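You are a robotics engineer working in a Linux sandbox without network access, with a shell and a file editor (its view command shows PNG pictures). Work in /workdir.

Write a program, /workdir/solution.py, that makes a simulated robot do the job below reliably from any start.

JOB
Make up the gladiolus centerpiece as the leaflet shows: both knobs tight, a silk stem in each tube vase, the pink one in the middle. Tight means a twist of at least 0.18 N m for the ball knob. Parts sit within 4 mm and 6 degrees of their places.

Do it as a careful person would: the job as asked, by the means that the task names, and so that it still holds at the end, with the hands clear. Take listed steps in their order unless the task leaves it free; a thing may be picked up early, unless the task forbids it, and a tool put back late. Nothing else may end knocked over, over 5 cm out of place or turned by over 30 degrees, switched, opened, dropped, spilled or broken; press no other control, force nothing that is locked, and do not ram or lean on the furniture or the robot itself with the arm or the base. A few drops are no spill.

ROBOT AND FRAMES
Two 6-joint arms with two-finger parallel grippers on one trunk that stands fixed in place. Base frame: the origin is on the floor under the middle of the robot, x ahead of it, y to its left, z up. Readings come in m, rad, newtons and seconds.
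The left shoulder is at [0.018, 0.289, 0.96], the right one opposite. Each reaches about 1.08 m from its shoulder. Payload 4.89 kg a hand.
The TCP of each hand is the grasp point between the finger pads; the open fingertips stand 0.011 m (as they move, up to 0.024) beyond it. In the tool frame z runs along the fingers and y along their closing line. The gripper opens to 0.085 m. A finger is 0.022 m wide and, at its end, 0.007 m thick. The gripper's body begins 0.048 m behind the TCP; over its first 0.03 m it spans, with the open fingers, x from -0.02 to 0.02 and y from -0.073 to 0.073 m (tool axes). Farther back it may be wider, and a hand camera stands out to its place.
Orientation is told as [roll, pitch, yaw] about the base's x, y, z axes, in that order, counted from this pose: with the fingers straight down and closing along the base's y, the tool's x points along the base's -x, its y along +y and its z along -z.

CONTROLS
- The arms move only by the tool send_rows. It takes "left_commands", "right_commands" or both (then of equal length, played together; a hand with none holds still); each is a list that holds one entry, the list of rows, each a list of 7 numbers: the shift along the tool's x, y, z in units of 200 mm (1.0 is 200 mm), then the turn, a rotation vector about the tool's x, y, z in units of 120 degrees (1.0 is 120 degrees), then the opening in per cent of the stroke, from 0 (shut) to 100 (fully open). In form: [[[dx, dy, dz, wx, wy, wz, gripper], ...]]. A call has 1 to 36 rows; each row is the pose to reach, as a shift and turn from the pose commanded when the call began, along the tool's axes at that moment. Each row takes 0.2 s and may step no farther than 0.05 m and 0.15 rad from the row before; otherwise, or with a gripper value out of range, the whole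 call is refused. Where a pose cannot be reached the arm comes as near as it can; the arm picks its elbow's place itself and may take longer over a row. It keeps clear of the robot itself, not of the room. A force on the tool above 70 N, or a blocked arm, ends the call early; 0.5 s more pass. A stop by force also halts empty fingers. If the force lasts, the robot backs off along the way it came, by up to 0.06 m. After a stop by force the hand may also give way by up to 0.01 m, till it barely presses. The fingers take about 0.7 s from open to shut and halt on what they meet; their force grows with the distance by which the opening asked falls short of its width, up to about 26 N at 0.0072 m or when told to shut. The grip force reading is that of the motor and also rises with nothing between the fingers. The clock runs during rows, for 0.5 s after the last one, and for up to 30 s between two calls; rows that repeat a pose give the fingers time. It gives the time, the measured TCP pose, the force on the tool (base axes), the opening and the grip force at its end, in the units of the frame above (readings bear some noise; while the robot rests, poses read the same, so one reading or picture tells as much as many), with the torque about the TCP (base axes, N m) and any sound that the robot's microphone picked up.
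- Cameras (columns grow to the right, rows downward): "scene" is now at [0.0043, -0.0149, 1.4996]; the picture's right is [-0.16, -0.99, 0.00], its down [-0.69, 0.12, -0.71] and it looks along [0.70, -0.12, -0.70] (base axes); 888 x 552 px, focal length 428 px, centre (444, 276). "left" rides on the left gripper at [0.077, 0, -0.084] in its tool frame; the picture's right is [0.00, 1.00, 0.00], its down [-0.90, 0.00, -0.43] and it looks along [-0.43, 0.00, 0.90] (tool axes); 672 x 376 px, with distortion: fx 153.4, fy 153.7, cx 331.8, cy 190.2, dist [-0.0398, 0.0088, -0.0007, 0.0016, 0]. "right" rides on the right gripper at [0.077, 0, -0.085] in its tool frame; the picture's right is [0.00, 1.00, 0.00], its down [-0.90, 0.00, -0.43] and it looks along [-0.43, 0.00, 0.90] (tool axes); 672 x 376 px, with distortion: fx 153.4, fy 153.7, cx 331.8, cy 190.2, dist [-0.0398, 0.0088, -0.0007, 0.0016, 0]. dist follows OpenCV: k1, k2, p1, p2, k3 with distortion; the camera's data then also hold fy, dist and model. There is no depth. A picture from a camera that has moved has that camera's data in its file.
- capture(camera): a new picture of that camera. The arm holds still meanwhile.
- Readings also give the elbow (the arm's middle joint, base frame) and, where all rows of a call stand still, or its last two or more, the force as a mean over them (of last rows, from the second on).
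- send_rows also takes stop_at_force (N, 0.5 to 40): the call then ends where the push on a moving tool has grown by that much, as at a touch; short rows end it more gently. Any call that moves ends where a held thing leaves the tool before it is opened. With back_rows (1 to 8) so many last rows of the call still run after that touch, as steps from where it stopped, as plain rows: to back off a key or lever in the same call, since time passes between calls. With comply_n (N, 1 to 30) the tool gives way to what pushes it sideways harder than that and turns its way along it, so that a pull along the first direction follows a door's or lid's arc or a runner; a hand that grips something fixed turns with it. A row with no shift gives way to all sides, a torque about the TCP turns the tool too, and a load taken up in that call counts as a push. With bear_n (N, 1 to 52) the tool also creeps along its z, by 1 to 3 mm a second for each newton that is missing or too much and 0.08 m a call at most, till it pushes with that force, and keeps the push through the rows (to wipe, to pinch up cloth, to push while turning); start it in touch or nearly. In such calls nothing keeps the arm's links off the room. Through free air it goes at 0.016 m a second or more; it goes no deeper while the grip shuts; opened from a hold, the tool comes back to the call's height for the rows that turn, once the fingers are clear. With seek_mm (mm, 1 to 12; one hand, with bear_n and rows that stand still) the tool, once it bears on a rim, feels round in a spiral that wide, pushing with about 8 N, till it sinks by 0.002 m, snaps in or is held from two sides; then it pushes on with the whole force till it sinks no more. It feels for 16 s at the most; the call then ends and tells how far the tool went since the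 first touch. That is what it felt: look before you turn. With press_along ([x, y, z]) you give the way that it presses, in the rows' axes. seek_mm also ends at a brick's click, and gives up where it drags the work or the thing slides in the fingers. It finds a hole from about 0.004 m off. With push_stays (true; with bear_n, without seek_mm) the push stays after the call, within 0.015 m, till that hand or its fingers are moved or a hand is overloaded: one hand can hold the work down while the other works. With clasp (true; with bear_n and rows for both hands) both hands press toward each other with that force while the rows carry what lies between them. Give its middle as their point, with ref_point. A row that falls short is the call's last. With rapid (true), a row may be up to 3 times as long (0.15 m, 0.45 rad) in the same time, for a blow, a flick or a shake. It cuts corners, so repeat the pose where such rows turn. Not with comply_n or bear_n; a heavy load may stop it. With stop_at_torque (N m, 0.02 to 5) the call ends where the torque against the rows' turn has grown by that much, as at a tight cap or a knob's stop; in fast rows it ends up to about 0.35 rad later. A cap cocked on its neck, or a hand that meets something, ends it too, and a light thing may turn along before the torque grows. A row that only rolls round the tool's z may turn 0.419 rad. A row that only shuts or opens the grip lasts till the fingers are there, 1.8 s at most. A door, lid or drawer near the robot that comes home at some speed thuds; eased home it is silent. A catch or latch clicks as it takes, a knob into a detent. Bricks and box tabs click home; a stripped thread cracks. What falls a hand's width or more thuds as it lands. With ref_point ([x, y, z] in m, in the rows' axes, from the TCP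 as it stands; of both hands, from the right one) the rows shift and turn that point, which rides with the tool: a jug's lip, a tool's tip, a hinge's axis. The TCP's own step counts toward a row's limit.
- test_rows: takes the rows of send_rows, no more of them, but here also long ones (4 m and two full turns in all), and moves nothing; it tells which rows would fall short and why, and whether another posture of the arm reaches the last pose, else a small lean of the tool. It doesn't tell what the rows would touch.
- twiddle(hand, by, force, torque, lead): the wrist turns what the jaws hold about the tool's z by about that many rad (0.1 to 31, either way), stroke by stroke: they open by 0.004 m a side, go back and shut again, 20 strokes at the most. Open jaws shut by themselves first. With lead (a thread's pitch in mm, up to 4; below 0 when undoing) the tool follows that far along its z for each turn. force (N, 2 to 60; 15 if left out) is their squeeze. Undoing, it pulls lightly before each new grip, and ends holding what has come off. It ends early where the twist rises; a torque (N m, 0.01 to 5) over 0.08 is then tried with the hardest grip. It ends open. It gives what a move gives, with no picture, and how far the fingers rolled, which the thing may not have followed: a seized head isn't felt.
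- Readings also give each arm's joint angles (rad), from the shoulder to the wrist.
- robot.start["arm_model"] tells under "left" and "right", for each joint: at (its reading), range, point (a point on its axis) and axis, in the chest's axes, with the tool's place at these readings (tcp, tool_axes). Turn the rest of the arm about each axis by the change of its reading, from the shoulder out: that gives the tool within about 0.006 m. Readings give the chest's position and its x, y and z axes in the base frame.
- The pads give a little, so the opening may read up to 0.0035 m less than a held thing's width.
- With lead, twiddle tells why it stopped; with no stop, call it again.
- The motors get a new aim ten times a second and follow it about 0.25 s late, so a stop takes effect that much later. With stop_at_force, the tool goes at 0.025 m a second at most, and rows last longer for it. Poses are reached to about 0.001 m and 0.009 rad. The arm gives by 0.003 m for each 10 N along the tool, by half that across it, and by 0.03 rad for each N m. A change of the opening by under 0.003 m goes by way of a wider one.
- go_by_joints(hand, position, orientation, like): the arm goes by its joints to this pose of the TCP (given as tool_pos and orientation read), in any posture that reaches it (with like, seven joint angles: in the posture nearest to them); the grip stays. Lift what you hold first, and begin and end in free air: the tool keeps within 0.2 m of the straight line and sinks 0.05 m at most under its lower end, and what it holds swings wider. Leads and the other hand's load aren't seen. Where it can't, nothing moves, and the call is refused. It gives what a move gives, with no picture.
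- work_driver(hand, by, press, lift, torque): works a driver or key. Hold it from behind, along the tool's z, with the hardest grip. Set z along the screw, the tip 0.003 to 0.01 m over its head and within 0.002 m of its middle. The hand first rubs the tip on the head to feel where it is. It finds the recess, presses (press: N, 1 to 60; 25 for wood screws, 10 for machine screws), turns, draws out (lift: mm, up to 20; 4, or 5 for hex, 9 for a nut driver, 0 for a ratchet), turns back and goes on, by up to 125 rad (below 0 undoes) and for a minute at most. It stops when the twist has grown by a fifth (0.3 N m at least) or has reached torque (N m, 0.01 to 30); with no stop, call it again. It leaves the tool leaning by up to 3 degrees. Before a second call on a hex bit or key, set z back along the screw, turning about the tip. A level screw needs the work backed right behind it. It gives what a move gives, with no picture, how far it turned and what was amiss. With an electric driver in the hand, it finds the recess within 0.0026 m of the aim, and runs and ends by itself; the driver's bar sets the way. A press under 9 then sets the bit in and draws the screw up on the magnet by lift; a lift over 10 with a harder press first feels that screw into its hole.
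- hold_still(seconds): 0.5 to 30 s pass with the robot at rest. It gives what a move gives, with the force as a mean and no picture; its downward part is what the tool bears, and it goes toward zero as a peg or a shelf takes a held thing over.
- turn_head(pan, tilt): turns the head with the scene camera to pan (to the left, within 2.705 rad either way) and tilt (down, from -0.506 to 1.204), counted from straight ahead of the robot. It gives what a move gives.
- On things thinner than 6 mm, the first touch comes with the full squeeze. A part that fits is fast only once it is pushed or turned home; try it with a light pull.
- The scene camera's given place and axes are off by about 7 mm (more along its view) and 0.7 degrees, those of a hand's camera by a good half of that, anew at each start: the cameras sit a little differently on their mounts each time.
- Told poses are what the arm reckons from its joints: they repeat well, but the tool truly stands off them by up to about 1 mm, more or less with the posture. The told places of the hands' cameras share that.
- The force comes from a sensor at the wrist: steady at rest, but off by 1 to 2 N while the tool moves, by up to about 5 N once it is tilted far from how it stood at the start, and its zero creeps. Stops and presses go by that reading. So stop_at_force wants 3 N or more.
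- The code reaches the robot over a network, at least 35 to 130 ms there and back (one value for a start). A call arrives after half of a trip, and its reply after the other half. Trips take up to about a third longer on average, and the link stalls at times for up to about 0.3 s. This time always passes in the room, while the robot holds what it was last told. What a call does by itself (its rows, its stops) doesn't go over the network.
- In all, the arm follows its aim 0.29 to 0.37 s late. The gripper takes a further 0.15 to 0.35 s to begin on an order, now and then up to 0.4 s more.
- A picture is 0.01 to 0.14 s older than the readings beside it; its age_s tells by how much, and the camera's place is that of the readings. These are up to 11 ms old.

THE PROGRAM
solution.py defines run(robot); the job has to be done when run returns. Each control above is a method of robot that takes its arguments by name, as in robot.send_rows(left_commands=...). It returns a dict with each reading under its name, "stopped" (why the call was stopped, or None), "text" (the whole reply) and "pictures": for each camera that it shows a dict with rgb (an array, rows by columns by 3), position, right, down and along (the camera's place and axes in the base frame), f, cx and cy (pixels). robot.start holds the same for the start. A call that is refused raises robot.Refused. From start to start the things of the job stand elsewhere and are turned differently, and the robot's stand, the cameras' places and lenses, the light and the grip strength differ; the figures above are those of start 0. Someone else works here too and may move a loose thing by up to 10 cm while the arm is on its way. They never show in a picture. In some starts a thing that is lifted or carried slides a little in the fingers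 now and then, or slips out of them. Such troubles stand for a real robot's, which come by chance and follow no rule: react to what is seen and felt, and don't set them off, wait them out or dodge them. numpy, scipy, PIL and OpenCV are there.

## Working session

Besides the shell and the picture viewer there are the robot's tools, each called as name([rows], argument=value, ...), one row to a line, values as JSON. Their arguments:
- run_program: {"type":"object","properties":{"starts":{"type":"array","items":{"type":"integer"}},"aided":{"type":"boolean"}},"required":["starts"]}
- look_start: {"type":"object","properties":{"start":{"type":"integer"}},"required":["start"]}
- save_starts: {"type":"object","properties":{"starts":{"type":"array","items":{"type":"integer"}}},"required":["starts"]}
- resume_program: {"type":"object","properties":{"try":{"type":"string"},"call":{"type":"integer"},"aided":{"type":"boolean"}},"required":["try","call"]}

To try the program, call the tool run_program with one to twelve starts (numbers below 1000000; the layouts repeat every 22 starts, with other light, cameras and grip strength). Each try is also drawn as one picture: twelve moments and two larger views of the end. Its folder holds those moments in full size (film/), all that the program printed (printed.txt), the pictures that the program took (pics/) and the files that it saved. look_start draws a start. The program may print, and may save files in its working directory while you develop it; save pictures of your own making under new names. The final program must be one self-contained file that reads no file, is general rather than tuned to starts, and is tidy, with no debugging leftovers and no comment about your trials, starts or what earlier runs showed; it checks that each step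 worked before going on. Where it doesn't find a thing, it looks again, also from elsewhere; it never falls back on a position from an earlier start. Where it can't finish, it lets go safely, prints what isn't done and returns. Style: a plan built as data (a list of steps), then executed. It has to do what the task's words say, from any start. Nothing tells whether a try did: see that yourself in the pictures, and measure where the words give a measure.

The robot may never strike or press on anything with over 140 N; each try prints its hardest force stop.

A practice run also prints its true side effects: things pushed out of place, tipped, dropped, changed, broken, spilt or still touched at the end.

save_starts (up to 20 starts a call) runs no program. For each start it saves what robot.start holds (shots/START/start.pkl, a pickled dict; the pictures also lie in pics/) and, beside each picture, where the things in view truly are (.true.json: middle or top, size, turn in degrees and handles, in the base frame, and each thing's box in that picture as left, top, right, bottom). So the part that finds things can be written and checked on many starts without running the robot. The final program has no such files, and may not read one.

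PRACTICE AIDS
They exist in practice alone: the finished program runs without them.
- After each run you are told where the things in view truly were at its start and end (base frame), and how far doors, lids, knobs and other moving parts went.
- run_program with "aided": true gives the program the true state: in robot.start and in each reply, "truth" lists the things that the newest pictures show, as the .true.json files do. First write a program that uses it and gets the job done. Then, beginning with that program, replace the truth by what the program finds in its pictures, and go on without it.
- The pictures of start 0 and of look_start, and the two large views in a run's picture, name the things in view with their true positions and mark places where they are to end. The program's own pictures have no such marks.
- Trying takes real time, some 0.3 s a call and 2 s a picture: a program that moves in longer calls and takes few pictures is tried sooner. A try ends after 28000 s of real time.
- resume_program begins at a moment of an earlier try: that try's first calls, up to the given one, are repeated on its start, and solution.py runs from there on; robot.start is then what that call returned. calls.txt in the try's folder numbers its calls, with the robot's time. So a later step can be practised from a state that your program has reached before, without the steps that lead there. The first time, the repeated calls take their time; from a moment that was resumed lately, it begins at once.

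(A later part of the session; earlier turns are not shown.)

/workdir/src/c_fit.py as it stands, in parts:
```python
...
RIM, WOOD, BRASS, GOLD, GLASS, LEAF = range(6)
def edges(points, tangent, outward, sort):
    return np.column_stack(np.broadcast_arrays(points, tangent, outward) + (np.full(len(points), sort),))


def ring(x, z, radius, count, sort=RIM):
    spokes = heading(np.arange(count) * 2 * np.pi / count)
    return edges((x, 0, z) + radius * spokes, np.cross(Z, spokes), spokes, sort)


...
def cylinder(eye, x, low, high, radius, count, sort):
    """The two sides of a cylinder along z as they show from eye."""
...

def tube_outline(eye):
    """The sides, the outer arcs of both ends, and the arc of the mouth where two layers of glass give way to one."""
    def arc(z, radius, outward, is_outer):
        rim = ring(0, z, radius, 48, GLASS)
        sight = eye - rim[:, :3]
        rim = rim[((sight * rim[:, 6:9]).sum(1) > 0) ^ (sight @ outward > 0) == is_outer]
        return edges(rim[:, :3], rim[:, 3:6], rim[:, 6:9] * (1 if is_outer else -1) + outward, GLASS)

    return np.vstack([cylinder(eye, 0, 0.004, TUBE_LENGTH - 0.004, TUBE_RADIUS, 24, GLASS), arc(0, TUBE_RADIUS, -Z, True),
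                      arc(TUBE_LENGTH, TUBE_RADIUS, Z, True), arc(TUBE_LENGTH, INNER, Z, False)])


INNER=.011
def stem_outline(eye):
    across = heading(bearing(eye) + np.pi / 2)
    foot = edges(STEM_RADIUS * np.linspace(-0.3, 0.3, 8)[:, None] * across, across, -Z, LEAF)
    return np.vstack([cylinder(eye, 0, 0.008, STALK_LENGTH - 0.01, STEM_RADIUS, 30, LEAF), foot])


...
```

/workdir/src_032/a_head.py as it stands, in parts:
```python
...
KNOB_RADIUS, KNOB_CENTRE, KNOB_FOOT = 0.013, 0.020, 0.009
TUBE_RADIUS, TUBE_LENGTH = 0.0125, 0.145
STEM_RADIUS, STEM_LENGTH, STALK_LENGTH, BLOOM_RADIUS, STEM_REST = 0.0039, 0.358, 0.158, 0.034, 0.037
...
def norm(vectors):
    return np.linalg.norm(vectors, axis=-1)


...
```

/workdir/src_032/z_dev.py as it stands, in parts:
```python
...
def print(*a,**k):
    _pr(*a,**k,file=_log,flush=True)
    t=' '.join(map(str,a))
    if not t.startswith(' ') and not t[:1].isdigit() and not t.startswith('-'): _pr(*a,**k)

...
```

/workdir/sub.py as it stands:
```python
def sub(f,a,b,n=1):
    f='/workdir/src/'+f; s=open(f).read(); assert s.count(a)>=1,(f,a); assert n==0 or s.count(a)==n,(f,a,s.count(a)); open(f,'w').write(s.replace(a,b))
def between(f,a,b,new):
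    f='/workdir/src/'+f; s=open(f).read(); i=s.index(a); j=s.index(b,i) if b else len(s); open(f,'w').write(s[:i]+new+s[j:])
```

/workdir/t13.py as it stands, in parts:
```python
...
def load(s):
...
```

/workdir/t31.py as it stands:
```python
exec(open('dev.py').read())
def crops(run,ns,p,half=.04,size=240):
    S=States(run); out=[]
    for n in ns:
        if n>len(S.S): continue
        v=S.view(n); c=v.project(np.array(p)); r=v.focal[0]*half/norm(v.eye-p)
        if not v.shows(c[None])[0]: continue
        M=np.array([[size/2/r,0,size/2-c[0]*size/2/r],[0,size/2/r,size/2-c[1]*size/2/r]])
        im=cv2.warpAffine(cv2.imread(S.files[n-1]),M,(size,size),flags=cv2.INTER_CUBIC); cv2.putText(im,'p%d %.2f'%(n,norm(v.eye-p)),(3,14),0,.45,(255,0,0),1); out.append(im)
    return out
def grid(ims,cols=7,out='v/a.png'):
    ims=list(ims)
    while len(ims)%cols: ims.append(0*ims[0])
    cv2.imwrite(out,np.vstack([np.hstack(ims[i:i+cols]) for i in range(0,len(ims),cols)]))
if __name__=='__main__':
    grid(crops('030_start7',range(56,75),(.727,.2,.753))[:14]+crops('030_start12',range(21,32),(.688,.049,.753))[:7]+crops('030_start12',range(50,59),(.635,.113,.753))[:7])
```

```bash
cd /workdir && sed -n 270,530p src/j_job.py; cat src/z_dev.py
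```

```text
        parts = [part for part in self.bench.loose(kind) if part.pink == pink]
        if self.laden is None and not parts:
            raise Failed(f'no such {kind.name} is in sight')
        arm = self.laden or self.fetch(parts, place())
        view = self.sight(arm)
        for _ in range(4):
            cost, spin = self.planner.aim_at(arm, place())
            if not np.isfinite(cost):
                raise Failed(f'the {arm.side} hand cannot bring the {kind.name} to its seat')
            self.travel(arm, self.planner.lookout(arm, view, over(entry + 0.02), self.stand))
            view = self.sight(arm)
            if self.track(self.stand, [view]):
                self.travel(arm, over(entry + 0.02))
                views = [view, self.sight(arm)]
                if kind is STEM or self.track(self.stand, views):
                    self.close_in(arm, over(entry))
                    return arm
        raise Failed('the stand does not stay in place')

    def feel_for(self, arm, rim, sink, floor, offsets, pivot=None):
        """Lowers the load toward `floor` at one offset after another, till its foot goes `sink` deeper than a rim.

        The rim's height is the given one or that of the highest touch. Returns the depth found, or zero.
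        """
        over = arm.aim
        for offset in offsets:
            arm.ease(sway(offset, pivot) @ over)
            self.lower(arm, floor, 4)
            depth = rim - self.height(arm.load)
            if depth > sink:
                return depth
            rim -= min(depth, 0)
            over = shifted(over, ((arm.frame - over)[2, 3] + 0.003) * Z)
            arm.ease(sway(offset, pivot) @ over, rest=0)
        arm.ease(over)
        return 0.0

    def work_in(self, arm, height, pivot=None):
        """Lowers the load's foot to this height, wobbling it past edges. Tells whether it got there."""
        for phase, radius in enumerate((0.002, 0.0013, 0.0028, 0.002, 0.0035)):
            if self.height(arm.load) > height + 0.001:
                self.lower(arm, height - 0.004, 6)
            if self.height(arm.load) < height + 0.003:
                return True
            top = shifted(arm.aim, 0.0015 * Z)
            rows = [sway(radius * heading(phase + 2.5 * (i // 2)), pivot) @ shifted(top, -0.00018 * i * Z) for i in range(32)]
            if arm.send([top] * 2 + rows + [shifted(top, -0.0065 * Z)] * 2, stop_at_force=8):
                arm.ease(top)
                self.sight(arm)
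        return False

    def leave(self, arm, part, seat):
        """Lets go of a part at its seat, and looks whether it stays there."""
        part.put(self.stand.frame @ seat.local, self.stand)
        self.mounted[seat] = part
        self.let_go(arm, part.kind)
        if self.bench.shows_seated(part, [arm.look()]) is False:
            raise Failed(f'the {part.kind.name} does not show in its seat')

    def bring_within_reach(self):
        """Slides the stand, if need be, to where an upright hand reaches both posts."""
        for _ in range(4):
            if self.planner.is_handy(self.stand):
                if not self.mounted and self.stand.frame[:3, 0] @ (self.stand.middle - self.arms[0].root) > 0:
                    self.stand.put(self.stand.frame @ spun(np.pi))
                return
            self.empty_hands()
            carry = self.reach_for(lambda: self.planner.slide(self.stand))
            self.close_on(carry)
            arm, level = carry.arm, self.stand.frame[2, 3]
            goal = flat(*carry.place.frame[:2, 3], yaw_of(carry.place.frame), level)
            arm.move(goal @ inverse(self.stand.frame) @ arm.aim, pace=0.005, swing=0.04, stop_at_force=15)
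            reached = arm.frame @ inverse(carry.spin @ carry.grip)
            self.stand.put(flat(*reached[:2, 3], yaw_of(reached), level))
            self.let_go(arm, STAND)
            self.track(self.stand, [arm.look()])
        raise Failed('the stand does not come within reach')

    def set_on_stud(self, seat):
        """Sets a knob on its stud. A first touch beside the hole tells how high it stands when it is not on."""
        arm = self.offer(KNOB, seat.local, STUD_TOP + 0.006)
        offsets = [0.0045 * arm.aim[:3, 1], *probes(0.002, 0.004)]
        if not 0 < self.feel_for(arm, 0.0, 0.0011, RAIL_TOP, offsets) < 0.005:
            self.withdraw(arm, STUD_TOP + 0.025, 'the knob does not find the stud')
        return arm

    def run_down(self, arm, torque):
        """Turns the knob under the fingers till it resists. Tells whether it did."""
        for _ in range(4):
            reply = self.link.call('twiddle', hand=arm.side, by=31, force=15, torque=torque, lead=1.0)
            arm.aim = arm.frame
            if reply['stopped']:
                return 'twist' in reply['stopped']
        return False

    def thread_tube(self, seat, hole):
        """Brings a tube's foot through the rail's hole. That it passed there tells how it leans, and it is set upright."""
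        arm = self.offer(TUBE, seat.local, RAIL_TOP + 0.005)
        tube, through, gripped = arm.load, COLLAR_TOP - 0.008, TUBE_LENGTH - 0.012
        if not (self.feel_for(arm, RAIL_TOP, 0.005, through - 0.004, probes(0.004, 0.008)) and self.work_in(arm, through)
                and self.bench.confirm(self.stand, [self.sight(arm)], just_seen=True)):
            self.withdraw(arm, RAIL_TOP + 0.025, 'the tube vase does not go through the rail')
        centre, pinch = apply(self.stand.frame, hole), apply(tube.frame, gripped * Z)
        tube.put(along(pinch, unit(pinch - centre)) @ spun(yaw_of(tube.frame)) @ pose(-gripped * Z), arm)
        arm.settle(flat(*centre[:2], yaw_of(tube.frame), tube.frame[2, 3]) @ inverse(tube.local))
        return arm

    def twist(self, arm):
        return self.link.call('hold_still', seconds=0.5)[f'{arm.side}_wrist_torque'][2]

    # ------------------------------------------------------------ the steps

    def find_parts(self):
        if not self.survey():
            self.survey()

    def mount_rail(self):
        self.filling = RAIL
        if self.stand.kind is STAND:
            return
        arm = self.offer(RAIL, pose(COLLAR_TOP * Z), STUD_TOP + 0.004)
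        if not self.work_in(arm, COLLAR_TOP) or self.height(arm.load) < COLLAR_TOP - 0.003:
            self.withdraw(arm, STUD_TOP + 0.025, 'the rail does not go onto the posts')
        self.bench.things.remove(arm.load)
        self.let_go(arm, RAIL)
        if not self.has_rail(lambda stand: self.bench.confirm(stand, [arm.look()])):
            raise Failed('the rail does not show on the posts')

    def start_knob(self, post):
        self.filling = seat = Seat(KNOB, post)
        self.bring_within_reach()
        if seat in self.mounted:
            arm = self.take(self.reach_for(lambda: self.planner.regrip(self.mounted[seat], TURNING)))
        else:
            arm = self.set_on_stud(seat)
        knob, arm.load = arm.load, None
        self.run_down(arm, 0.08)
        self.leave(arm, knob, seat)

    def tighten_knob(self, post):
        """Presses the stand down by the knob, so that it stays put, and turns in small steps while reading the twist."""
        self.filling = None
        self.bring_within_reach()
        carry = self.reach_for(lambda: self.planner.regrip(self.mounted[Seat(KNOB, post)], TURNING))
        arm = carry.arm
        unloaded = np.mean([self.twist(arm) for _ in range(4)])
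        self.close_on(carry)
        arm.move(backed(arm.aim, -0.005), pace=0.001)
        twists = [0.0] * 3
        while len(twists) < 25 and np.mean(twists[-3:]) < TIGHT:
            arm.move(arm.aim @ spun(0.04))
            twists.append(arm.read('wrist_torque')[2] - unloaded)
        arm.move(arm.frame)
        tight = np.mean(twists[-3:]) >= TIGHT or self.run_down(arm, TIGHT)
        self.let_go(arm, KNOB)
        if not tight:
            raise Failed('the knob does not get tight')

    def seat_tube(self, number):
        """Once a tube is through the rail it is let go there in any case; if it stands too high, it is taken again."""
        self.filling = seat = Seat(TUBE, number)
        hole = HOLES[number], 0, RAIL_TOP - RAIL_THICKNESS / 2
        if seat not in self.mounted:
            arm = self.thread_tube(seat, hole)
        elif self.height(self.mounted[seat]) > TUBE_SEAT + 0.003:
            arm = self.take(self.reach_for(lambda: self.planner.regrip(self.mounted[seat], SEATING[TUBE])))
        else:
            return
        tube, pivot = arm.load, apply(self.stand.frame, hole)
        self.lower(arm, BASE_TOP + 0.005, 6)
        if self.feel_for(arm, BASE_TOP, 0.005, TUBE_SEAT - 0.004, probes(0.0035, 0.007), pivot):
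            self.work_in(arm, TUBE_SEAT, pivot)
        self.leave(arm, tube, seat)
        if self.height(tube) > TUBE_SEAT + 0.003:
            raise Failed('the tube vase is not down in its socket')

    def plant_stem(self, number, pink):
        """The stem is let go a little above the vase's floor, where the fingers are still clear of its mouth."""
        self.filling = seat = Seat(STEM, number, pink)
        if seat in self.mounted:
            return
        vase, mouth, release = self.mounted[Seat(TUBE, number)], TUBE_SEAT + TUBE_LENGTH, shifted(seat.local, 0.017 * Z)
        arm = self.offer(STEM, release, mouth + 0.012, pink, vase)
        if not self.feel_for(arm, mouth, mouth - release[2, 3] - 0.015, release[2, 3], probes(0.006)):
            self.withdraw(arm, mouth + 0.03, 'the stem does not go into its vase')
        if self.bench.shows_seated(vase, [self.sight(arm)]) is False:
            self.withdraw(arm, mouth + 0.03, 'the vase is no longer where the stem went')
        self.leave(arm, arm.load, seat)

    def inspect(self):
        scene = self.overview()
        if not (self.bench.confirm(self.stand, [scene]) or self.bench.locate(self.stand, Search([scene], *BETWEEN_ARMS))):
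            raise Failed('the stand is not in sight')
        for part in self.mounted.values():
            if part.kind is not STEM and self.bench.shows_seated(part, [scene]) is False:
                raise Failed(f'a {part.kind.name} does not show in its seat')

    # ------------------------------------------------------------ after trouble

    def recover(self, attempt):
        """Makes ready for another attempt: a part still in hand gets one more try, else all is looked at anew."""
        if attempt % 2 == 0 or self.laden is None:
            self.empty_hands()
            self.survey()

    def lay_down_here(self):
        if (arm := self.laden) is not None:
            self.lower(arm, -0.01, 4)
            self.let_go(arm, arm.load.kind)

    def give_up(self):
        for action in (self.empty_hands, self.lay_down_here, lambda: self.park(*self.arms)):
            try:
                action()
            except Failed as trouble:
                print(f'while clearing up: {trouble}')


FAR, MIDDLE, NEAR = 0, 1, -1
PLAN = [
    ('find the parts', Job.find_parts),
    ('set the rail on the posts', Job.mount_rail),
    ('screw a knob onto the far post', Job.start_knob, FAR),
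    ('tighten the far knob', Job.tighten_knob, FAR),
    ('screw a knob onto the near post', Job.start_knob, NEAR),
    ('tighten the near knob', Job.tighten_knob, NEAR),
    ('stand a tube vase in the far hole', Job.seat_tube, FAR),
    ('stand a tube vase in the middle hole', Job.seat_tube, MIDDLE),
    ('stand a tube vase in the near hole', Job.seat_tube, NEAR),
    ('put a white stem in the far vase', Job.plant_stem, FAR, False),
    ('put the pink stem in the middle vase', Job.plant_stem, MIDDLE, True),
    ('put a white stem in the near vase', Job.plant_stem, NEAR, False),
    ('clear the hands and look the centerpiece over', Job.inspect),
]
ATTEMPTS = 10


def carry_out(job, title, action, *arguments):
    """Does one step of the plan, with several attempts. Tells whether it worked."""
    for attempt in range(ATTEMPTS):
        try:
            if attempt and action not in (Job.find_parts, Job.inspect):
                job.recover(attempt)
            action(job, *arguments)
            return True
        except Failed as trouble:
            print(f'{title}: {trouble}')
    return False


def run(robot):
    job = Job(robot)
    for number, step in enumerate(PLAN):
        if not carry_out(job, *step):
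            job.give_up()
            print('Not done: ' + '; '.join(title for title, *_ in PLAN[number:]))
            return
    print('The centerpiece is made up.')


# ================= development hooks
import pickle, time as _time
def _t(job=None): return '%6.1f'%_L[0].readings['time']
_L=[None]
def _p(f): return '(%.4f %.4f %.4f %s)'%(*f[:3,3],'y%.1f'%np.degrees(yaw_of(f)) if f[2,2]>.95 else 'b%.0f t%.2f'%(np.degrees(bearing(f[:3,2])),f[2,2]))
def _wrap(cls,name,after=None,before=None):
    old=getattr(cls,name)
    def new(self,*a,**k):
        if before: before(self,*a,**k)
        r=old(self,*a,**k)
        if after: after(self,r,*a,**k)
        return r
    setattr(cls,name,new)
_n=[0]; _pics=[0]; _S=[]; _J=[None]
def _ri(t):
    R=[*t.kind.rests,*t.kind.perches]; return R.index(t.rest) if t.rest in R else 0
def _call(s,r,control,**k):
    _L[0]=s; _n[0]+=1
    if control=='capture':
        _pics[0]+=1; j=_J[0]
        _S.append(dict(cam=k['camera'],call=_n[0],camera={a.side:a.camera for a in j.arms},pic={a:b for a,b in r['pictures'][k['camera']].items() if a!='rgb'},read={a:b for a,b in s.readings.items() if a not in('pictures','arm_model','text','truth')},
            mounts=[m.copy() for m in (j.arms[0].mount,j.arms[1].mount,j.head_mount)],things=[(t.kind.name,t.frame,getattr(t.carrier,'side',None) or (t.carrier and 'stand'),t.pink,_ri(t)) for t in j.bench.things]))
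        pickle.dump(dict(S=_S,bare=j.bench.bare.astype(np.float16) if j.bench.bare is not None else None),open('states.pkl','wb'))
    for ln in r['text'].split('\n'):
        if 'sound' in ln.lower() or 'heard' in ln: print(_t(),'  SOUND',ln[:150])
    if control=='twiddle': print(_t(),'  twiddle',r.get('fingers rolled'),r['stopped'],r[k['hand']+'_tool_pos'],r[k['hand']+'_force'])
    elif r['stopped'] and ('as much as was asked' not in r['stopped'] or k.get('stop_at_force')==15) or 'out of reach' in r['text']: print(_t(),'  !! call',_n[0],(r['stopped'] or r['text'])[:110],r.get('left_tool_pos'),r.get('right_tool_pos'))
_wrap(Link,'call',_call)
_adj=adjust; _last=[]
def adjust(fits,*a,**k):
    r=_adj(fits,*a,**k)
    if len(fits)>1: print('   joint',[(f.kind.name,round(float(f.agreement),2)) for f in fits])
    return r
_rf=refit
def refit(*a,**k):
    r=_rf(*a,**k); _last.append(r); return r
_sc=stalk_contrast
def stalk_contrast(*a):
    r=_sc(*a); print('    stalk',r and round(float(r),2)); return r
def _b(s,thing,*a,**k): _last.clear(); s._was=thing.frame
_wrap(Bench,'confirm',lambda s,r,t,v,**k:print(_t(),'  confirm p%d'%_pics[0],t.kind.name,r,'a%.2f n%d'%(_last[0].agreement,_last[0].looked_for),'d%.1f'%(1000*displacement(s._was,t.frame)),_p(t.frame)),_b)
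_wrap(Bench,'best_place',lambda s,r,t,S,R,tb:R and print('   best',t.kind.name,'%.2f'%r[0],(_p(r[1]),[*t.kind.rests,*t.kind.perches].index(r[2])) if r[1] is not None else None,'PINK'*int(t.kind is STEM and r[1] is not None and is_pink(r[1],S.views))))
def _s1(s,r,arm):
    d=inverse(arm.as_gripped)@arm.load.local
    print(_t(),'  in hand p%d'%_pics[0],'a%.2f/%.2f n%d'%(_last[-2].agreement,_last[-1].agreement,_last[-1].looked_for),np.round(d[:3,3]*1000,1),np.round(turn_vector(d)*1000))
_wrap(Job,'sight',_s1)
_wrap(Bench,'shows_seated',lambda s,r,p,v:print(_t(),'  in place p%d'%_pics[0],p.kind.name,r,*['a%.2f n%d %s'%(f.agreement,f.looked_for,np.round((f.frame-s._was)[:3,3]*1000,1)) for f in _last]),_b)
_rfo=Job.reach_for
def _reach(s,choose):
    def ch():
        c=choose()
        if c.arm is not None: print(_t(),' take',c.thing.kind.name,c.arm.side,'c%.1f p%.2f x%.3f r%.2f'%(c.cost,np.arctan2(c.grip[0,2],-c.grip[2,2]),c.grip[0,3],c.grip[2,1]),_p(c.thing.frame),'->',c.place and _p(c.place.frame),'cpu %.0f'%_time.process_time())
        return c
    return _rfo(s,ch)
Job.reach_for=_reach
_wrap(Arm,'grip',lambda arm,r,o:o==0 and print(_t(),'  gripped w%.4f'%arm.width,arm.read('grip_force'),arm.force,'call',_n[0]))
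_wrap(Job,'lower',lambda s,r,arm,h,f:print(_t(),'  lower to %.3f:'%h,r,'%.4f'%s.height(arm.load),arm.force))
_wrap(Job,'calibrate',lambda s,r,*a:print('   mounts',*[np.round(m*1000,1) for m in (s.arms[0].mount,s.arms[1].mount,s.head_mount)]))
_co=carry_out
def carry_out(job,title,*a):
    _L[0]=job.link; _J[0]=job; print(_t(),'STEP',title,'call',_n[0],'cpu %.0f'%_time.process_time())
    return _co(job,title,*a)
_mv=Arm.move
def _move(s,*w,**k):
    tw=len(w)==1 and abs(displacement(s.aim,w[0])-.13*.04)<1e-6
    r=_mv(s,*w,**k)
    if tw: print(' %.2f/%.0f'%(s.read('wrist_torque')[2],s.force[2]),end='')
    return r
Arm.move=_move

import builtins as _bi
_log=open('log.txt','w')
_pr=_bi.print
def print(*a,**k):
    _pr(*a,**k,file=_log,flush=True)
    t=' '.join(map(str,a))
    if not t.startswith(' ') and not t[:1].isdigit() and not t.startswith('-'): _pr(*a,**k)

_run=run
def run(robot):
    import traceback
    try: _run(robot)
    except Exception: print('CRASH',traceback.format_exc()[-900:]); raise
    finally: print('end t%.0f cpu %.0f calls %d pics %d'%(_L[0].readings['time'],_time.process_time(),_n[0],_pics[0]))
```

```bash
cd /workdir && cat dev.py; cat t55.py; echo ------; cat t57.py; echo -----; cat t58.py; echo ----; cat t54.py; echo; cat sub.py; cat mk.sh
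```

```text
import glob,pickle,json
for f in sorted(glob.glob('/workdir/src/[a-y]_*.py')): exec(compile(open(f).read(),f,'exec'))
def toolpose(pic):
    v=View(pic,np.zeros(6)); return v
def draw(view,fits=(),k=3,crop=None):
    im=cv2.resize(np.clip(view.rgb*(0.6+0.4*view.free[...,None]),0,255).astype(np.uint8)[:,:,::-1],None,fx=k,fy=k,interpolation=cv2.INTER_CUBIC)
    for f in fits:
        for m in f.matches:
            if m.view is view:
                e=m.misses(f.frame)
                for p,q,d in zip(m.pixels,view.project(apply(f.frame,m.points)),e):
                    cv2.circle(im,tuple(np.round((q+.5)*k-.5).astype(int)),1,(255,0,0),-1)
                    cv2.circle(im,tuple(np.round((p+.5)*k-.5).astype(int)),1,(0,255,0) if abs(d)<.8 else (0,0,255),-1)
    if crop is not None: im=im[crop[1]*k:crop[3]*k,crop[0]*k:crop[2]*k]
    return im
def loadpic(path,mount=None,width=None,side='right'):
    d=json.load(open(path.replace('.png','.json'))); d['rgb']=cv2.imread(path)[:,:,::-1].copy()
    v=View(d,np.zeros(6) if mount is None else mount)
    if width is not None:
        cam=pose((0.077,0,-0.085),np.array([[0,1,0],[-.9026,0,-.4305],[-.4305,0,.9026]]).T)
        v.tool=v.told@inverse(cam)
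        for hull in hand_hulls(width): v.hide(apply(v.tool,hull),4)
    return v
MOUNT1=np.array([0.00007,0.00136,0.0006,-0.00375,-0.0037,0.0051])
def survey(s):
    d=pickle.load(open(glob.glob(f'/workdir/runs/02[45]_start{s}/survey.pkl')[0],'rb'))
    V=[]; T=[]
    for e in d['D']:
        v=View(e['pic'],np.zeros(6)); V.append(v)
        if e['cam']!='scene':
            cam=pose((0.077,0,-0.085),np.array([[0,1,0],[-.9026,0,-.4305],[-.4305,0,.9026]]).T)
            v.tool=v.told@inverse(cam)
            for hull in hand_hulls(e['width']): v.hide(apply(v.tool,hull),4)
        for t in (e['truth']['things'] if isinstance(e['truth'],dict) else e['truth']):
            if 'size' in t and not any(o['name']==t['name'] and o['centre']==t['centre'] for o in T): T.append(t)
    return V,T,d['start']
def picpath(run,n):
    fs=sorted(glob.glob(glob.glob(f'/workdir/runs/{run}*')[0]+'/pics/*.png'))[3:]
    return fs[n-1]
def sheet(run,ns,out='/workdir/v/sheet.png',k=1,cols=2):
    ims=[]
    for n in ns:
        im=cv2.imread(picpath(run,n)); im=cv2.resize(im,(int(672*k),int(376*k)),interpolation=cv2.INTER_CUBIC)
        cv2.putText(im,'p%d'%n,(5,20),0,.6,(0,255,255),2); ims.append(im)
    while len(ims)%cols: ims.append(0*ims[0])
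    cv2.imwrite(out,np.vstack([np.hstack(ims[i:i+cols]) for i in range(0,len(ims),cols)]))
ALLK={k.name:k for k in list(globals().values()) if isinstance(k,Kind)}
class States:
    def __init__(s,run):
        s.run=run; s.dir=glob.glob(f'/workdir/runs/{run}*')[0]; d=pickle.load(open(s.dir+'/states.pkl','rb')); s.S=d['S']; s.bare=d['bare']
        s.files=sorted(glob.glob(s.dir+'/pics/*.png'))[3:]
        s.mounts=dict(zip(('right','left','scene'),[m.copy() for m in s.S[-1]['mounts']]))
    def view(s,n):
        e=s.S[n-1]; pic=dict(e['pic']); pic['rgb']=cv2.imread(s.files[n-1])[:,:,::-1].copy(); v=View(pic,s.mounts[e['cam']]); v.cam=e['cam']; v.n=n
        if e['cam']!='scene':
            r=e['read']; side=e['cam']
            v.tool=pose(r[side+'_tool_pos'],Rotation.from_euler('xyz',r[side+'_orientation']).as_matrix()@TOOL_DOWN); v.width=r[side+'_grip_width']
            if e.get('camera'): v.tool=pose(v.tool[:3,3],v.told[:3,:3]@e['camera'][side][:3,:3].T); v.told=v.tool@e['camera'][side]
            for hull in hand_hulls(v.width): v.hide(apply(v.tool,hull),4)
        return v
    def bench(s,n):
        B=Bench(); B.bare=None if s.bare is None else s.bare.astype(float)
        for name,f,c,pink,r in s.S[n-1]['things']:
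            t=Thing(ALLK[name],f,[*ALLK[name].rests,*ALLK[name].perches][r],None,pink); t.where=c; B.things.append(t)
        return B
exec(open('t54.py').read().split("if __name__")[0])
import time
def quality(f):
    trust=np.concatenate([m.weights for m in f.matches]); return (np.sqrt(trust)*np.exp(-.5*(f.misses()/.6)**2)).sum()/(f.looked_for+4)
def est(v,k,first,last,others):
    pads=backed(v.tool,.012-fingertip(v.width))
    def fit(fr): return adjust([Fit(k,fr,[v],GRIP_PLAY,others,pads)],(6,4,3,2,1.5))
    base=[refit(Fit(k,v.tool@l,[v],GRIP_PLAY,others,pads),9) for l in (first,last)]
    alts=[fit(pads@pose(axes=turn(Y*a))@inverse(pads)@v.tool@first@pose(-s*Z)) for s in np.arange(-.006,.031,.006) for a in np.arange(-.24,.25,.06)]
    return base,alts
def delta(v,first,f):
    pads=backed(v.tool,.012-fingertip(v.width)); a=v.tool@first
    slide=(apply(inverse(f.frame),pads[:3,3])-apply(inverse(a),pads[:3,3])); 
    return 's%5.1f x%4.1f r%4.0f'%(slide[2]*1000,norm(slide[:2])*1000,1000*turn_vector(inverse(pads)@f.frame@inverse(a)@pads)[1])
if __name__=='__main__':
  kinds=[dict(t=TUBE,s=STEM,r=RAIL,k=KNOB)[c] for c in sys.argv[1]]
  for run in sys.argv[2:]:
    S,H=held(run)
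    for n,k,g,first,local in H:
        if k not in kinds: continue
        v=S.view(n); B=S.bench(n); others=Solids(p for t in B.things if t.where not in('left','right') for p in t.pieces)
        base,alts=est(v,k,first,local,others); b=base[0]; alts.sort(key=lambda f:-quality(f)); a=alts[0]
        if b.looked_for==0: continue
        if quality(a)>quality(b)+float(__import__('os').environ.get('TH',.05)): print(run[1:3]+run[9:],k.name[:4],'g%d p%d'%(g,n),'base q%.2f n%d'%(quality(b),b.looked_for),delta(v,first,b),'| alt q%.2f n%d'%(quality(a),a.looked_for),delta(v,first,a),flush=True)
------
exec(open("t55.py").read().split("\nif __name__")[0])
def allfits(v,k,first,others):
    pads=backed(v.tool,.012-fingertip(v.width))
    def fit(fr): return adjust([Fit(k,fr,[v],GRIP_PLAY,others,pads)],(5,4,3,2,1.5))
    return {(s,a):fit(pads@pose(axes=turn(Y*a*.06))@inverse(pads)@v.tool@first@pose(-s*.006*Z)) for s in range(-1,6) for a in range(-4,5)}
if __name__=='__main__':
  out=[]
  for run in sys.argv[2:]:
    S,H=held(run)
    for n,k,g,first,local in H:
        v=S.view(n); B=S.bench(n); others=Solids(p for t in B.things if t.where not in('left','right') for p in t.pieces)
        F=allfits(v,k,first,others); pads=backed(v.tool,.012-fingertip(v.width)); a0=v.tool@first
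        def d(f):
            sl=apply(inverse(f.frame),pads[:3,3])-apply(inverse(a0),pads[:3,3]); return sl*1000,1000*turn_vector(inverse(pads)@f.frame@inverse(a0)@pads)[1]
        out.append((run,k.name,g,n,{key:(quality(f),f.agreement,f.looked_for,*d(f)) for key,f in F.items()}))
  pickle.dump(out,open(sys.argv[1],'wb'))
-----
import pickle,sys,numpy as np
D=pickle.load(open('v/h1.pkl','rb'))+pickle.load(open('v/h2.pkl','rb'))
kind=sys.argv[1]; nmin=int(sys.argv[2]); th=float(sys.argv[3]); G={}
for run,k,g,n,F in D:
    if k.startswith(kind) and F[0,0][2]>=nmin: G.setdefault((run,g),[]).append((n,F))
tot=0
for (run,g),L in G.items():
    s=[]; show=False
    for n,F in L:
        tot+=1; b=F[0,0]; a=max(F.values(),key=lambda x:x[0])
        far=abs(a[3][2]-b[3][2])>2 or abs(a[4]-b[4])>20
        if a[0]>b[0]+th and far: show=True; s.append('p%d %.2f(%.0f,%.0f)->%.2f(%.0f,%.0f)'%(n,b[0],b[3][2],b[4],a[0],a[3][2],a[4]))
        else: s.append('%.2f(%.0f,%.0f)'%(b[0],b[3][2],b[4]))
    if show: print(run[1:3]+'_'+run[9:],' | '.join(s))
print(tot,len(G))
----
exec(open('dev.py').read())
import sys,re
# list of in-hand pictures: (run, n, kind, pitch, first?) with as_gripped
def held(run):
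    S=States(run); out=[]; first=None
    log=open(S.dir+'/log.txt').read(); ns=[int(n) for n in re.findall(r'in hand p(\d+)',log)]
    grips=[len(re.findall('gripped',log[:m.start()])) for m in re.finditer(r'in hand p(\d+)',log)]
    last=-1
    for n,g in zip(ns,grips):
        e=S.S[n-1]; t=[t for t in e['things'] if t[2]==e['cam']]
        if not t: continue
        r=e['read']; side=e['cam']; tool=pose(r[side+'_tool_pos'],Rotation.from_euler('xyz',r[side+'_orientation']).as_matrix()@TOOL_DOWN)
        t=t[-1]; local=inverse(tool)@t[1]
        if g!=last: first=local; last=g
        out.append((n,ALLK[t[0]],g,first,local))
    return S,out
if __name__=='__main__':
  tiles={}
  for run in ('032_start13','032_start18','032_start17','032_start7','032_start20'):
    S,H=held(run); seen=set()
    for n,k,g,first,local in H:
        if k is TUBE and g not in seen:
            seen.add(g); p=round(float(np.arctan2(first[0,2],-first[2,2])),1); v=S.view(n); fr=v.tool@first
            im=draw(v,k=4,crop=(300,180,365,300))
            for q in v.project(apply(fr,ring(0,TUBE_LENGTH,TUBE_RADIUS,48)[:,:3])): cv2.circle(im,(int((q[0]+.5-300)*4),int((q[1]+.5-180)*4)),1,(0,0,255),-1)
            cv2.putText(im,'%s p%d %.1f'%(run[9:],n,p),(5,20),0,.6,(0,255,255),2); tiles[(abs(p),run,n)]=im
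  ims=[tiles[k] for k in sorted(tiles)][:14]; ims+=[0*ims[0]]*(14-len(ims))
  cv2.imwrite('v/a.png',np.vstack([np.hstack(ims[:7]),np.hstack(ims[7:])]))

def sub(f,a,b,n=1):
    f='/workdir/src/'+f; s=open(f).read(); assert s.count(a)>=1,(f,a); assert n==0 or s.count(a)==n,(f,a,s.count(a)); open(f,'w').write(s.replace(a,b))
def between(f,a,b,new):
    f='/workdir/src/'+f; s=open(f).read(); i=s.index(a); j=s.index(b,i) if b else len(s); open(f,'w').write(s[:i]+new+s[j:])
#!/bin/bash
# ./mk.sh -> dev build with hooks; ./mk.sh final -> clean build
cd /workdir
if [ "$1" = final ]; then cat src/[a-y]_*.py > solution.py; else cat src/[a-y]_*.py src/z_dev.py $1 > solution.py; fi
python3 -m py_compile solution.py && wc -l solution.py
```

```bash
cd /workdir && python3 - <<'E'
from sub import *
sub('c_fit.py',"INNER=.011\n","")
between('c_fit.py',"def tube_outline","def stem_outline",'''def tube_outline(eye):
    """The sides, the outer arcs of both ends, and the arc of the mouth where two layers of glass give way to one."""
    def arc(z, radius, outward, is_outer):
        rim = ring(0, z, radius, int(np.clip(8 / norm(eye - z * Z), 32, 90)), GLASS)
        sight = eye - rim[:, :3]
        rim = rim[((sight * rim[:, 6:9]).sum(1) > 0) ^ (sight @ outward > 0) == is_outer]
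        return edges(rim[:, :3], rim[:, 3:6], rim[:, 6:9] * (1 if is_outer else -1) + outward, GLASS)

    sides = cylinder(eye, 0, 0.004, TUBE_LENGTH - 0.004, TUBE_RADIUS, 24, GLASS)
    mouth = arc(TUBE_LENGTH, TUBE_RADIUS, Z, True), arc(TUBE_LENGTH, TUBE_BORE, Z, False)
    return np.vstack([sides, arc(0, TUBE_RADIUS, -Z, True), *mouth])


''')
sub('a_head.py',"TUBE_RADIUS, TUBE_LENGTH = 0.0125, 0.145","TUBE_RADIUS, TUBE_BORE, TUBE_LENGTH = 0.0125, 0.011, 0.145")
E
ls runs | grep -E '^03[02]'; 
(time python3 t57.py v/h1.pkl 032_start7 032_start11 032_start12 032_start13 030_start5 030_start6 030_start8 ) 2>&1 | tail -3 &
(time python3 t57.py v/h2.pkl 032_start16 032_start17 032_start18 032_start20 030_start9 030_start10 ) 2>&1 | tail -3; wait
```

```text
030_start10
030_start11
030_start12
030_start5
030_start6
030_start7
030_start8
030_start9
032_start11
032_start12
032_start13
032_start16
032_start17
032_start18
032_start20
032_start7
real	3m22.092s
user	3m20.121s
sys	0m0.246s
real	3m25.811s
user	3m23.985s
sys	0m0.217s
```

```bash
cd /workdir && cat > t60.py <<'E'
import pickle,sys,numpy as np
D=pickle.load(open('v/h1.pkl','rb'))+pickle.load(open('v/h2.pkl','rb'))
kind=sys.argv[1]; nmin=int(sys.argv[2]); th=float(sys.argv[3]); I=int(sys.argv[4]); G={}
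for run,k,g,n,F in D:
    if k.startswith(kind) and F[0,0][2]>=nmin: G.setdefault((run,g),[]).append((n,F))
tot=0
for (run,g),L in G.items():
    s=[]; show=False
    for n,F in L:
        tot+=1; b=F[0,0]; a=max(F.values(),key=lambda x:x[I])
        far=abs(a[3][2]-b[3][2])>2 or abs(a[4]-b[4])>20
        if a[I]>b[I]+th and far: show=True; s.append('p%d %.2f(%.0f,%.0f)->%.2f(%.0f,%.0f)'%(n,b[I],b[3][2],b[4],a[I],a[3][2],a[4]))
        else: s.append('%.2f(%.0f,%.0f)'%(b[I],b[3][2],b[4]))
    if show: print(run[1:3]+'_'+run[9:],' | '.join(s))
print(tot,len(G))
E
python3 t60.py tube 50 .08 1; python3 t60.py stem 50 .08 1;  python3 t60.py rail 50 .08 1
```

```text
32_7 0.79(1,-1) | 0.80(0,-2) | p51 0.55(1,0)->0.64(11,81) | 0.61(0,-4)
32_7 p63 0.43(1,10)->0.70(12,-5) | p64 0.35(1,6)->0.59(13,7) | p65 0.37(1,6)->0.64(12,-6) | 0.42(2,1)
32_11 p123 0.61(-1,14)->0.86(11,49) | p124 0.69(-2,21)->0.90(11,26) | p125 0.42(2,16)->0.75(9,40) | p126 0.31(1,10)->0.72(9,62) | p127 0.45(-2,32)->0.90(11,65) | p128 0.66(2,35)->0.86(12,61) | p129 0.47(2,32)->0.74(12,67) | p130 0.69(2,-6)->0.78(12,73)
32_12 p52 0.48(0,7)->0.95(23,-21) | p53 0.37(0,15)->0.84(27,-10) | p54 0.32(-2,19)->0.64(27,-12) | p55 0.23(0,7)->0.69(27,-10)
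32_13 0.87(2,-7) | p38 0.81(-1,-13)->0.93(-4,-29) | 0.87(-2,-17)
30_5 p54 0.73(-3,16)->0.86(0,44) | 0.91(-1,-17) | 0.79(2,-7)
32_16 0.78(0,2) | 0.77(4,-14) | p51 0.61(0,3)->0.75(6,-10) | p52 0.56(0,-4)->0.71(6,-46)
32_17 0.89(1,-10) | 0.88(2,-9) | p46 0.62(1,3)->0.76(-1,-46) | p47 0.78(-1,-29)->0.88(-1,-57)
32_20 0.77(1,-12) | 0.77(1,-12) | 0.71(1,-12) | p72 0.51(1,26)->0.68(1,-42)
30_9 p54 0.79(-0,3)->0.87(-1,-22) | 0.86(-1,-1) | 0.83(-1,5) | 0.76(-3,-7)
30_10 p65 0.79(-0,-12)->0.91(2,8) | 0.92(2,4) | 0.92(2,-8) | 0.92(2,5) | 0.91(2,-8) | 0.92(2,4) | 0.92(2,-7) | 0.92(2,6) | 0.92(2,-6) | p78 0.39(-0,-25)->0.50(3,-110) | 0.92(2,5) | 0.91(2,-5) | 0.86(1,2) | 0.92(2,-5) | 0.92(2,6) | 0.93(2,-6) | 0.92(2,8) | 0.92(2,-6) | 0.84(-0,-9)
193 41
32_7 0.93(1,2) | 0.93(0,6) | p84 0.75(0,1)->0.92(8,-34)
32_7 0.93(0,4) | p90 0.80(0,5)->0.94(13,-102) | 0.65(-1,-3)
32_12 0.93(0,3) | p94 0.77(-0,11)->0.92(-0,105) | p95 0.72(0,14)->0.93(18,14)
30_5 0.91(-0,3) | 0.93(0,2) | p70 0.76(-0,-2)->0.91(8,11)
30_6 0.93(0,4) | 0.93(1,1) | p86 0.60(0,-1)->0.73(30,53)
32_16 0.93(0,3) | p90 0.70(-0,6)->0.91(5,117) | p91 0.75(-0,6)->0.93(6,115)
30_9 0.88(0,3) | 0.93(0,3) | p77 0.63(0,1)->0.75(6,122)
109 36
39 13
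```

```bash
cd /workdir && grep -n -B3 -A6 -h "slipped" runs/032_start11/log.txt | cut -c1-190 | head -90
```

```text
41- 166.6   confirm p19 knob True a0.90 n37 d0.1 (0.6949 0.2174 0.7400 y0.0)
42- 175.5   confirm p20 knob True a0.81 n39 d0.2 (0.6949 0.2176 0.7400 y0.0)
43- 180.4   gripped w0.0244 23.7 [ 0.1 -0.2  0.8] call 66
44:screw a knob onto the far post: the knob has slipped out of the right hand
45- 184.7   !! call 68 stopped in row 1 (right hand): the held thing left the tool; the commanded pose is now the measured one [0.4518, 0.6318, 1.1473] [0.6949, 0.2164, 0.8062]
46-screw a knob onto the far post: the right arm was stopped on its way
47-   best stand 0.50 ('(0.7823 -0.1046 0.7400 y146.8)', 0) 
48- 237.6   in place p29 knob False a0.12 n248 [ 0.6 -0.3  1.3] a0.11 n263 [1.2 0.1 6.1] a0.10 n324 [-0.9  0.3 14.1]
49-   best tube holder 0.84 ('(0.8594 0.2448 0.7403 y-0.0)', 0) 
50-   best tube vase 0.82 ('(0.8387 0.3614 0.7400 y0.0)', 0) 
--
61- 274.9   gripped w0.0252 23.5 [0.1 0.3 0.5] call 96
62- 284.5   SOUND heard: thud
63- 284.5   !! call 98 stopped in row 28 (left hand): the held thing left the tool; the commanded pose is now the measured one [0.7336, 0.0857, 0.9553] [0.4503, -0.6301, 1.153]
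64:screw a knob onto the far post: the knob has slipped out of the left hand
65-   best stand 0.52 ('(0.7823 -0.1048 0.7398 y146.8)', 0) 
66- 341.2   in place p40 knob False a0.05 n232 [ 0.6 -0.3  1.2] a0.10 n269 [1.4 2.1 6.9] a0.13 n324 [-0.8 -0.7 15.2]
67-   best tube holder 0.81 ('(0.8595 0.2450 0.7400 y0.0)', 0) 
68-   best tube vase 0.79 ('(1.0249 0.0013 0.7400 y0.0)', 0) 
69-   best tube vase 0.73 ('(0.8381 0.3611 0.7400 y0.0)', 0) 
70-   best tube vase 0.76 ('(0.8435 0.3087 0.7400 y0.0)', 0) 
--
80- 379.7   in hand p43 a0.78/0.78 n14 [-0.4 -0.   1.4] [-0.  6. -0.]
81- 384.4   SOUND heard: thud
82- 384.4   !! call 130 stopped in row 20 (right hand): the held thing left the tool; the commanded pose is now the measured one [0.4507, 0.6317, 1.1501] [0.8483, -0.061, 0.9672]
83:screw a knob onto the far post: the knob has slipped out of the right hand
84-   best stand 0.55 ('(0.7822 -0.1048 0.7400 y146.8)', 0) 
85- 435.6   in place p52 knob False a0.11 n180 [ 0.5 -1.   0.1] a0.10 n222 [-0.2 -0.3  5. ] a0.12 n266 [ 0.8 -1.8 13.9]
86-   best tube holder 0.84 ('(0.8595 0.2448 0.7402 y0.0)', 0) 
87-   best tube vase 0.81 ('(1.0246 0.0013 0.7400 y0.0)', 0) 
88-   best tube vase 0.71 ('(0.8385 0.3612 0.7400 y0.0)', 0) 
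89-   best tube vase 0.72 ('(0.8441 0.3090 0.7400 y0.0)', 0) 
--
109- 566.6   in hand p60 a0.76/0.76 n13 [-0.2  0.2  0.9] [ 0.  3. -0.]
110- 570.9   SOUND heard: thud
111- 570.9   !! call 188 stopped in row 18 (right hand): the held thing left the tool; the commanded pose is now the measured one [0.4508, 0.6288, 1.1522] [0.8221, -0.0387, 0.9663]
112:screw a knob onto the far post: the knob has slipped out of the right hand
113-   best stand 0.58 ('(0.7822 -0.1047 0.7399 y146.8)', 0) 
114- 622.6   in place p69 knob False a0.13 n242 [ 0.5 -0.3  1.4] a0.17 n271 [0.8 1.  7.7] a0.16 n313 [-1.6 -1.1 11.5]
115-   best tube holder 0.84 ('(0.8595 0.2450 0.7400 y0.1)', 0) 
116-   best tube vase 0.77 ('(1.0248 0.0014 0.7400 y0.0)', 0) 
117-   best tube vase 0.73 ('(0.8382 0.3610 0.7400 y0.0)', 0) 
118-   best tube vase 0.80 ('(0.8443 0.3089 0.7400 y0.0)', 0) 
--
154- 986.3   gripped w0.0252 23.4 [-0.2  0.9  0.3] call 289
155- 998.1   SOUND heard: thud
156- 998.1   !! call 291 stopped in row 36 (left hand): the held thing left the tool; the commanded pose is now the measured one [0.7437, 0.093, 0.8364] [0.4488, -0.6291, 1.1501]
157:screw a knob onto the near post: the knob has slipped out of the left hand
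158-   best stand 0.42 ('(0.7817 -0.1051 0.7399 y146.2)', 0) 
159-1056.7   in place p91 knob False a0.01 n94 [-0.1 -0.2  0.2] a0.05 n103 [0.3 0.1 6.6] a0.06 n120 [ 0.7 -1.8 12.6]
160-   best tube holder 0.82 ('(0.8597 0.2450 0.7402 y0.1)', 0) 
161-   best tube vase 0.82 ('(1.0247 0.0013 0.7400 y0.0)', 0) 
162-   best tube vase 0.82 ('(0.8385 0.3609 0.7400 y0.0)', 0) 
163-   best tube vase 0.83 ('(0.8440 0.3088 0.7400 y0.0)', 0) 
```

```bash
cd /workdir && cat t36.py; echo; cat t59.py; grep -n -A22 "STEP screw a knob onto the near" runs/032_start12/log.txt | cut -c1-170
```

```text
exec(open('t31.py').read().split("if __name__")[0])
import sys,time
NAME={BASE:'vase stand base',STAND:'vase stand base',RAIL:'top rail',HOLDER:'tube holder',KNOB:'ball knob',TUBE:'tube vase',STEM:'silk gladiolus',LEAFLET:'leaflet'}
CEN={BASE:.064,STAND:.064,RAIL:.006,HOLDER:.013,KNOB:.0165,TUBE:.0725,STEM:.179}
_bp=Bench.best_place; LK=[]
def bp(s,*a): r=_bp(s,*a); LK.append(r[0]); return r
Bench.best_place=bp
def redo(run,ns,T=None):
    S=States(run); V=[S.view(n) for n in ns]; B=S.bench(ns[0]); B.things=[t for t in B.things if t.kind in(BASE,STAND,LEAFLET) or t.where=='stand']
    for t in B.things: t.rest=t.kind.rests[0]
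    st=B.loose(BASE,STAND)[0]; near,wide=Search(V,*BETWEEN_ARMS),Search(V,*WORK_AREA); out=[]; t0=time.time()
    for t in B.things:
        if t.where=='stand': t.put(t.frame,st)
    LK.clear(); B.locate(st,near); out.append('%s %.2f'%(st.kind.name,max(LK)))
    if st.kind is STAND:
        for kind,seats in((KNOB,[(x,0,RAIL_TOP) for x in POSTS]),(TUBE,[(x,0,.012) for x in HOLES]),(STEM,[(x,0,.02) for x in HOLES])):
            for p in seats:
                t=Thing(kind,pose(p),kind.rests[0],st); there=[o for o in B.things if o.kind is kind and o.carrier is st and norm(o.local[:3,3]-p)<.02]
                for o in there: B.things.remove(o)
                r=B.shows_seated(t,V); B.things+=there
                if bool(r)!=bool(there) or t.local[2,3]!=p[2] and r: out.append('SEAT?%s%s%s'%(kind.name[:4],r,np.round(t.local[:3,3],3)))
                elif there: out.append('ok')
    for kind,c in COUNTS.items():
        if kind is RAIL and st.kind is STAND: continue
        out.append('|'+kind.name[:4])
        for k in range(c-B.count(kind)):
            t=Thing(kind,pose(),kind.rests[0]); R=[*kind.rests,*kind.perches]; LK.clear()
            if not B.locate(t,wide if kind is STEM else near): out.append('none'); break
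            m=apply(t.local,CEN[kind]*Z); e=min([norm(m-x['centre']) for x in T if x['name']==NAME[kind]]+[.999]) if T and kind is not HOLDER else 0
            out.append('%.2f'%max(LK)+('r%d'%R.index(t.rest) if R.index(t.rest) else '')+('(e%.0f)'%(e*1000) if e>.003 else '')
              +('[b%.0f t%.1f]'%(np.degrees(bearing(t.local[:3,2])),t.local[2,2]) if kind in(TUBE,KNOB) and t.local[2,2]<.9 else '')+('P' if kind is STEM and is_pink(t.local,V) else ''))
            B.things.append(t)
    print(run[4:],' '.join(out),'%.0fs'%(time.time()-t0),flush=True); return S,V,B
def save(name,S,B): pickle.dump((S.bare,[(t.kind.name,t.frame,[*t.kind.rests,*t.kind.perches].index(t.rest),t.pink,t.carrier is not None) for t in B.things]),open('v/drop%s.pkl'%name,'wb'))
if __name__=='__main__':
  for s in sys.argv[1:]:
    if ':' in s:
        st,n=s.split(':'); S,V,B=redo('030_start'+st,range(int(n),int(n)+9)); save(st+'_'+n,S,B)
    else:
        n0,n1,T=pickle.load(open('runs/031_start%s/drop.pkl'%s,'rb')); S,V,B=redo('031_start'+s,range(n0+1,n1+1),T); save(s,S,B)

exec(open('dev.py').read())
import sys
S=States(sys.argv[1]); ims=[]; c=np.array(list(map(float,sys.argv[3].split(','))))
for n in map(int,sys.argv[2].split(',')):
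    v=S.view(n); B=S.bench(n+1); t=min(B.things,key=lambda t:norm(t.middle-c)); p=v.project(c).astype(int); h=45
    f=refit(B.fit(t,[v])); x0,y0=np.clip(p[0]-h,0,672-2*h),np.clip(p[1]-h,0,376-2*h)
    ims.append(np.vstack([draw(v,k=4,crop=(x0,y0,x0+2*h,y0+2*h)),draw(v,[f],k=4,crop=(x0,y0,x0+2*h,y0+2*h))])); cv2.putText(ims[-1],'p%d %.2f'%(n,f.agreement),(5,20),0,.6,(0,255,255),2)
cv2.imwrite('v/a.png',np.hstack(ims))
55: 0.10/10 0.13/10 0.13/7 0.17/7 0.14/7 0.20/6 0.21/7 0.26/7 407.9 STEP screw a knob onto the near post call 100 cpu 46
56- 407.9  take knob right c6.4 p0.30 x-0.003 r0.00 (0.7264 0.0680 0.7400 y0.0) -> (0.6750 0.0100 0.7400 y0.0) cpu 47
57- 421.5   confirm p24 knob True a0.80 n41 d0.3 (0.7266 0.0678 0.7400 y0.0)
58- 430.5   confirm p25 knob False a0.11 n46 d0.0 (0.7266 0.0678 0.7400 y0.0)
59-   best knob 0.44 ('(0.6371 0.1060 0.7400 y0.0)', 0) 
60- 430.5  take knob right c2.2 p0.00 x0.000 r0.00 (0.6371 0.1060 0.7400 y0.0) -> (0.7313 -0.2298 0.8599 y-105.4) cpu 47
61- 434.9   confirm p26 knob True a0.60 n36 d5.2 (0.6349 0.1107 0.7400 y0.0)
62- 443.9   confirm p27 knob False a0.48 n39 d0.0 (0.6349 0.1107 0.7400 y0.0)
63-   best knob 0.53 ('(0.6249 0.1009 0.7630 b46 t-0.50)', 1) 
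64- 443.9  take knob right c10.3 p2.09 x-0.011 r0.00 (0.6249 0.1009 0.7630 b46 t-0.50) -> (0.6652 -0.0070 0.7490 b60 t0.20) cpu 50
65- 448.9   confirm p28 knob True a0.64 n41 d31.2 (0.6274 0.1020 0.7662 b49 t-0.66)
66- 455.2   confirm p29 knob True a0.58 n42 d17.8 (0.6286 0.1006 0.7654 b56 t-0.62)
67- 460.3   gripped w0.0000 29.3 [ 0.3 -0.4  0.4] call 122
68-screw a knob onto the near post: the right hand got no proper grip on the knob
69-   best stand 0.59 ('(0.7625 -0.1157 0.7400 y74.5)', 0) 
70- 520.2   in place p38 knob False a0.05 n176 [-1.1 -0.4 -0.6] a0.11 n222 [-1.2 -0.4  6.5] a0.12 n262 [ 1.  -0.1 13.9]
71-   best tube holder 0.64 ('(0.8595 0.0946 0.7400 y0.0)', 0) 
72-   best tube vase 0.68 ('(0.7343 0.1198 0.7400 y0.0)', 0) 
73-   best tube vase 0.67 ('(0.8821 0.0129 0.7400 y0.0)', 0) 
74-   best tube vase 0.60 ('(0.7267 0.2027 0.7400 y0.0)', 0) 
75-   best stem 0.77 ('(0.6580 -0.5831 0.7771 b-4 t0.00)', 0) PINK
76-   best stem 0.78 ('(0.6695 -0.4335 0.7770 b-4 t0.00)', 0) 
77-   best stem 0.80 ('(0.6635 -0.5082 0.7771 b-4 t0.00)', 0) 
```

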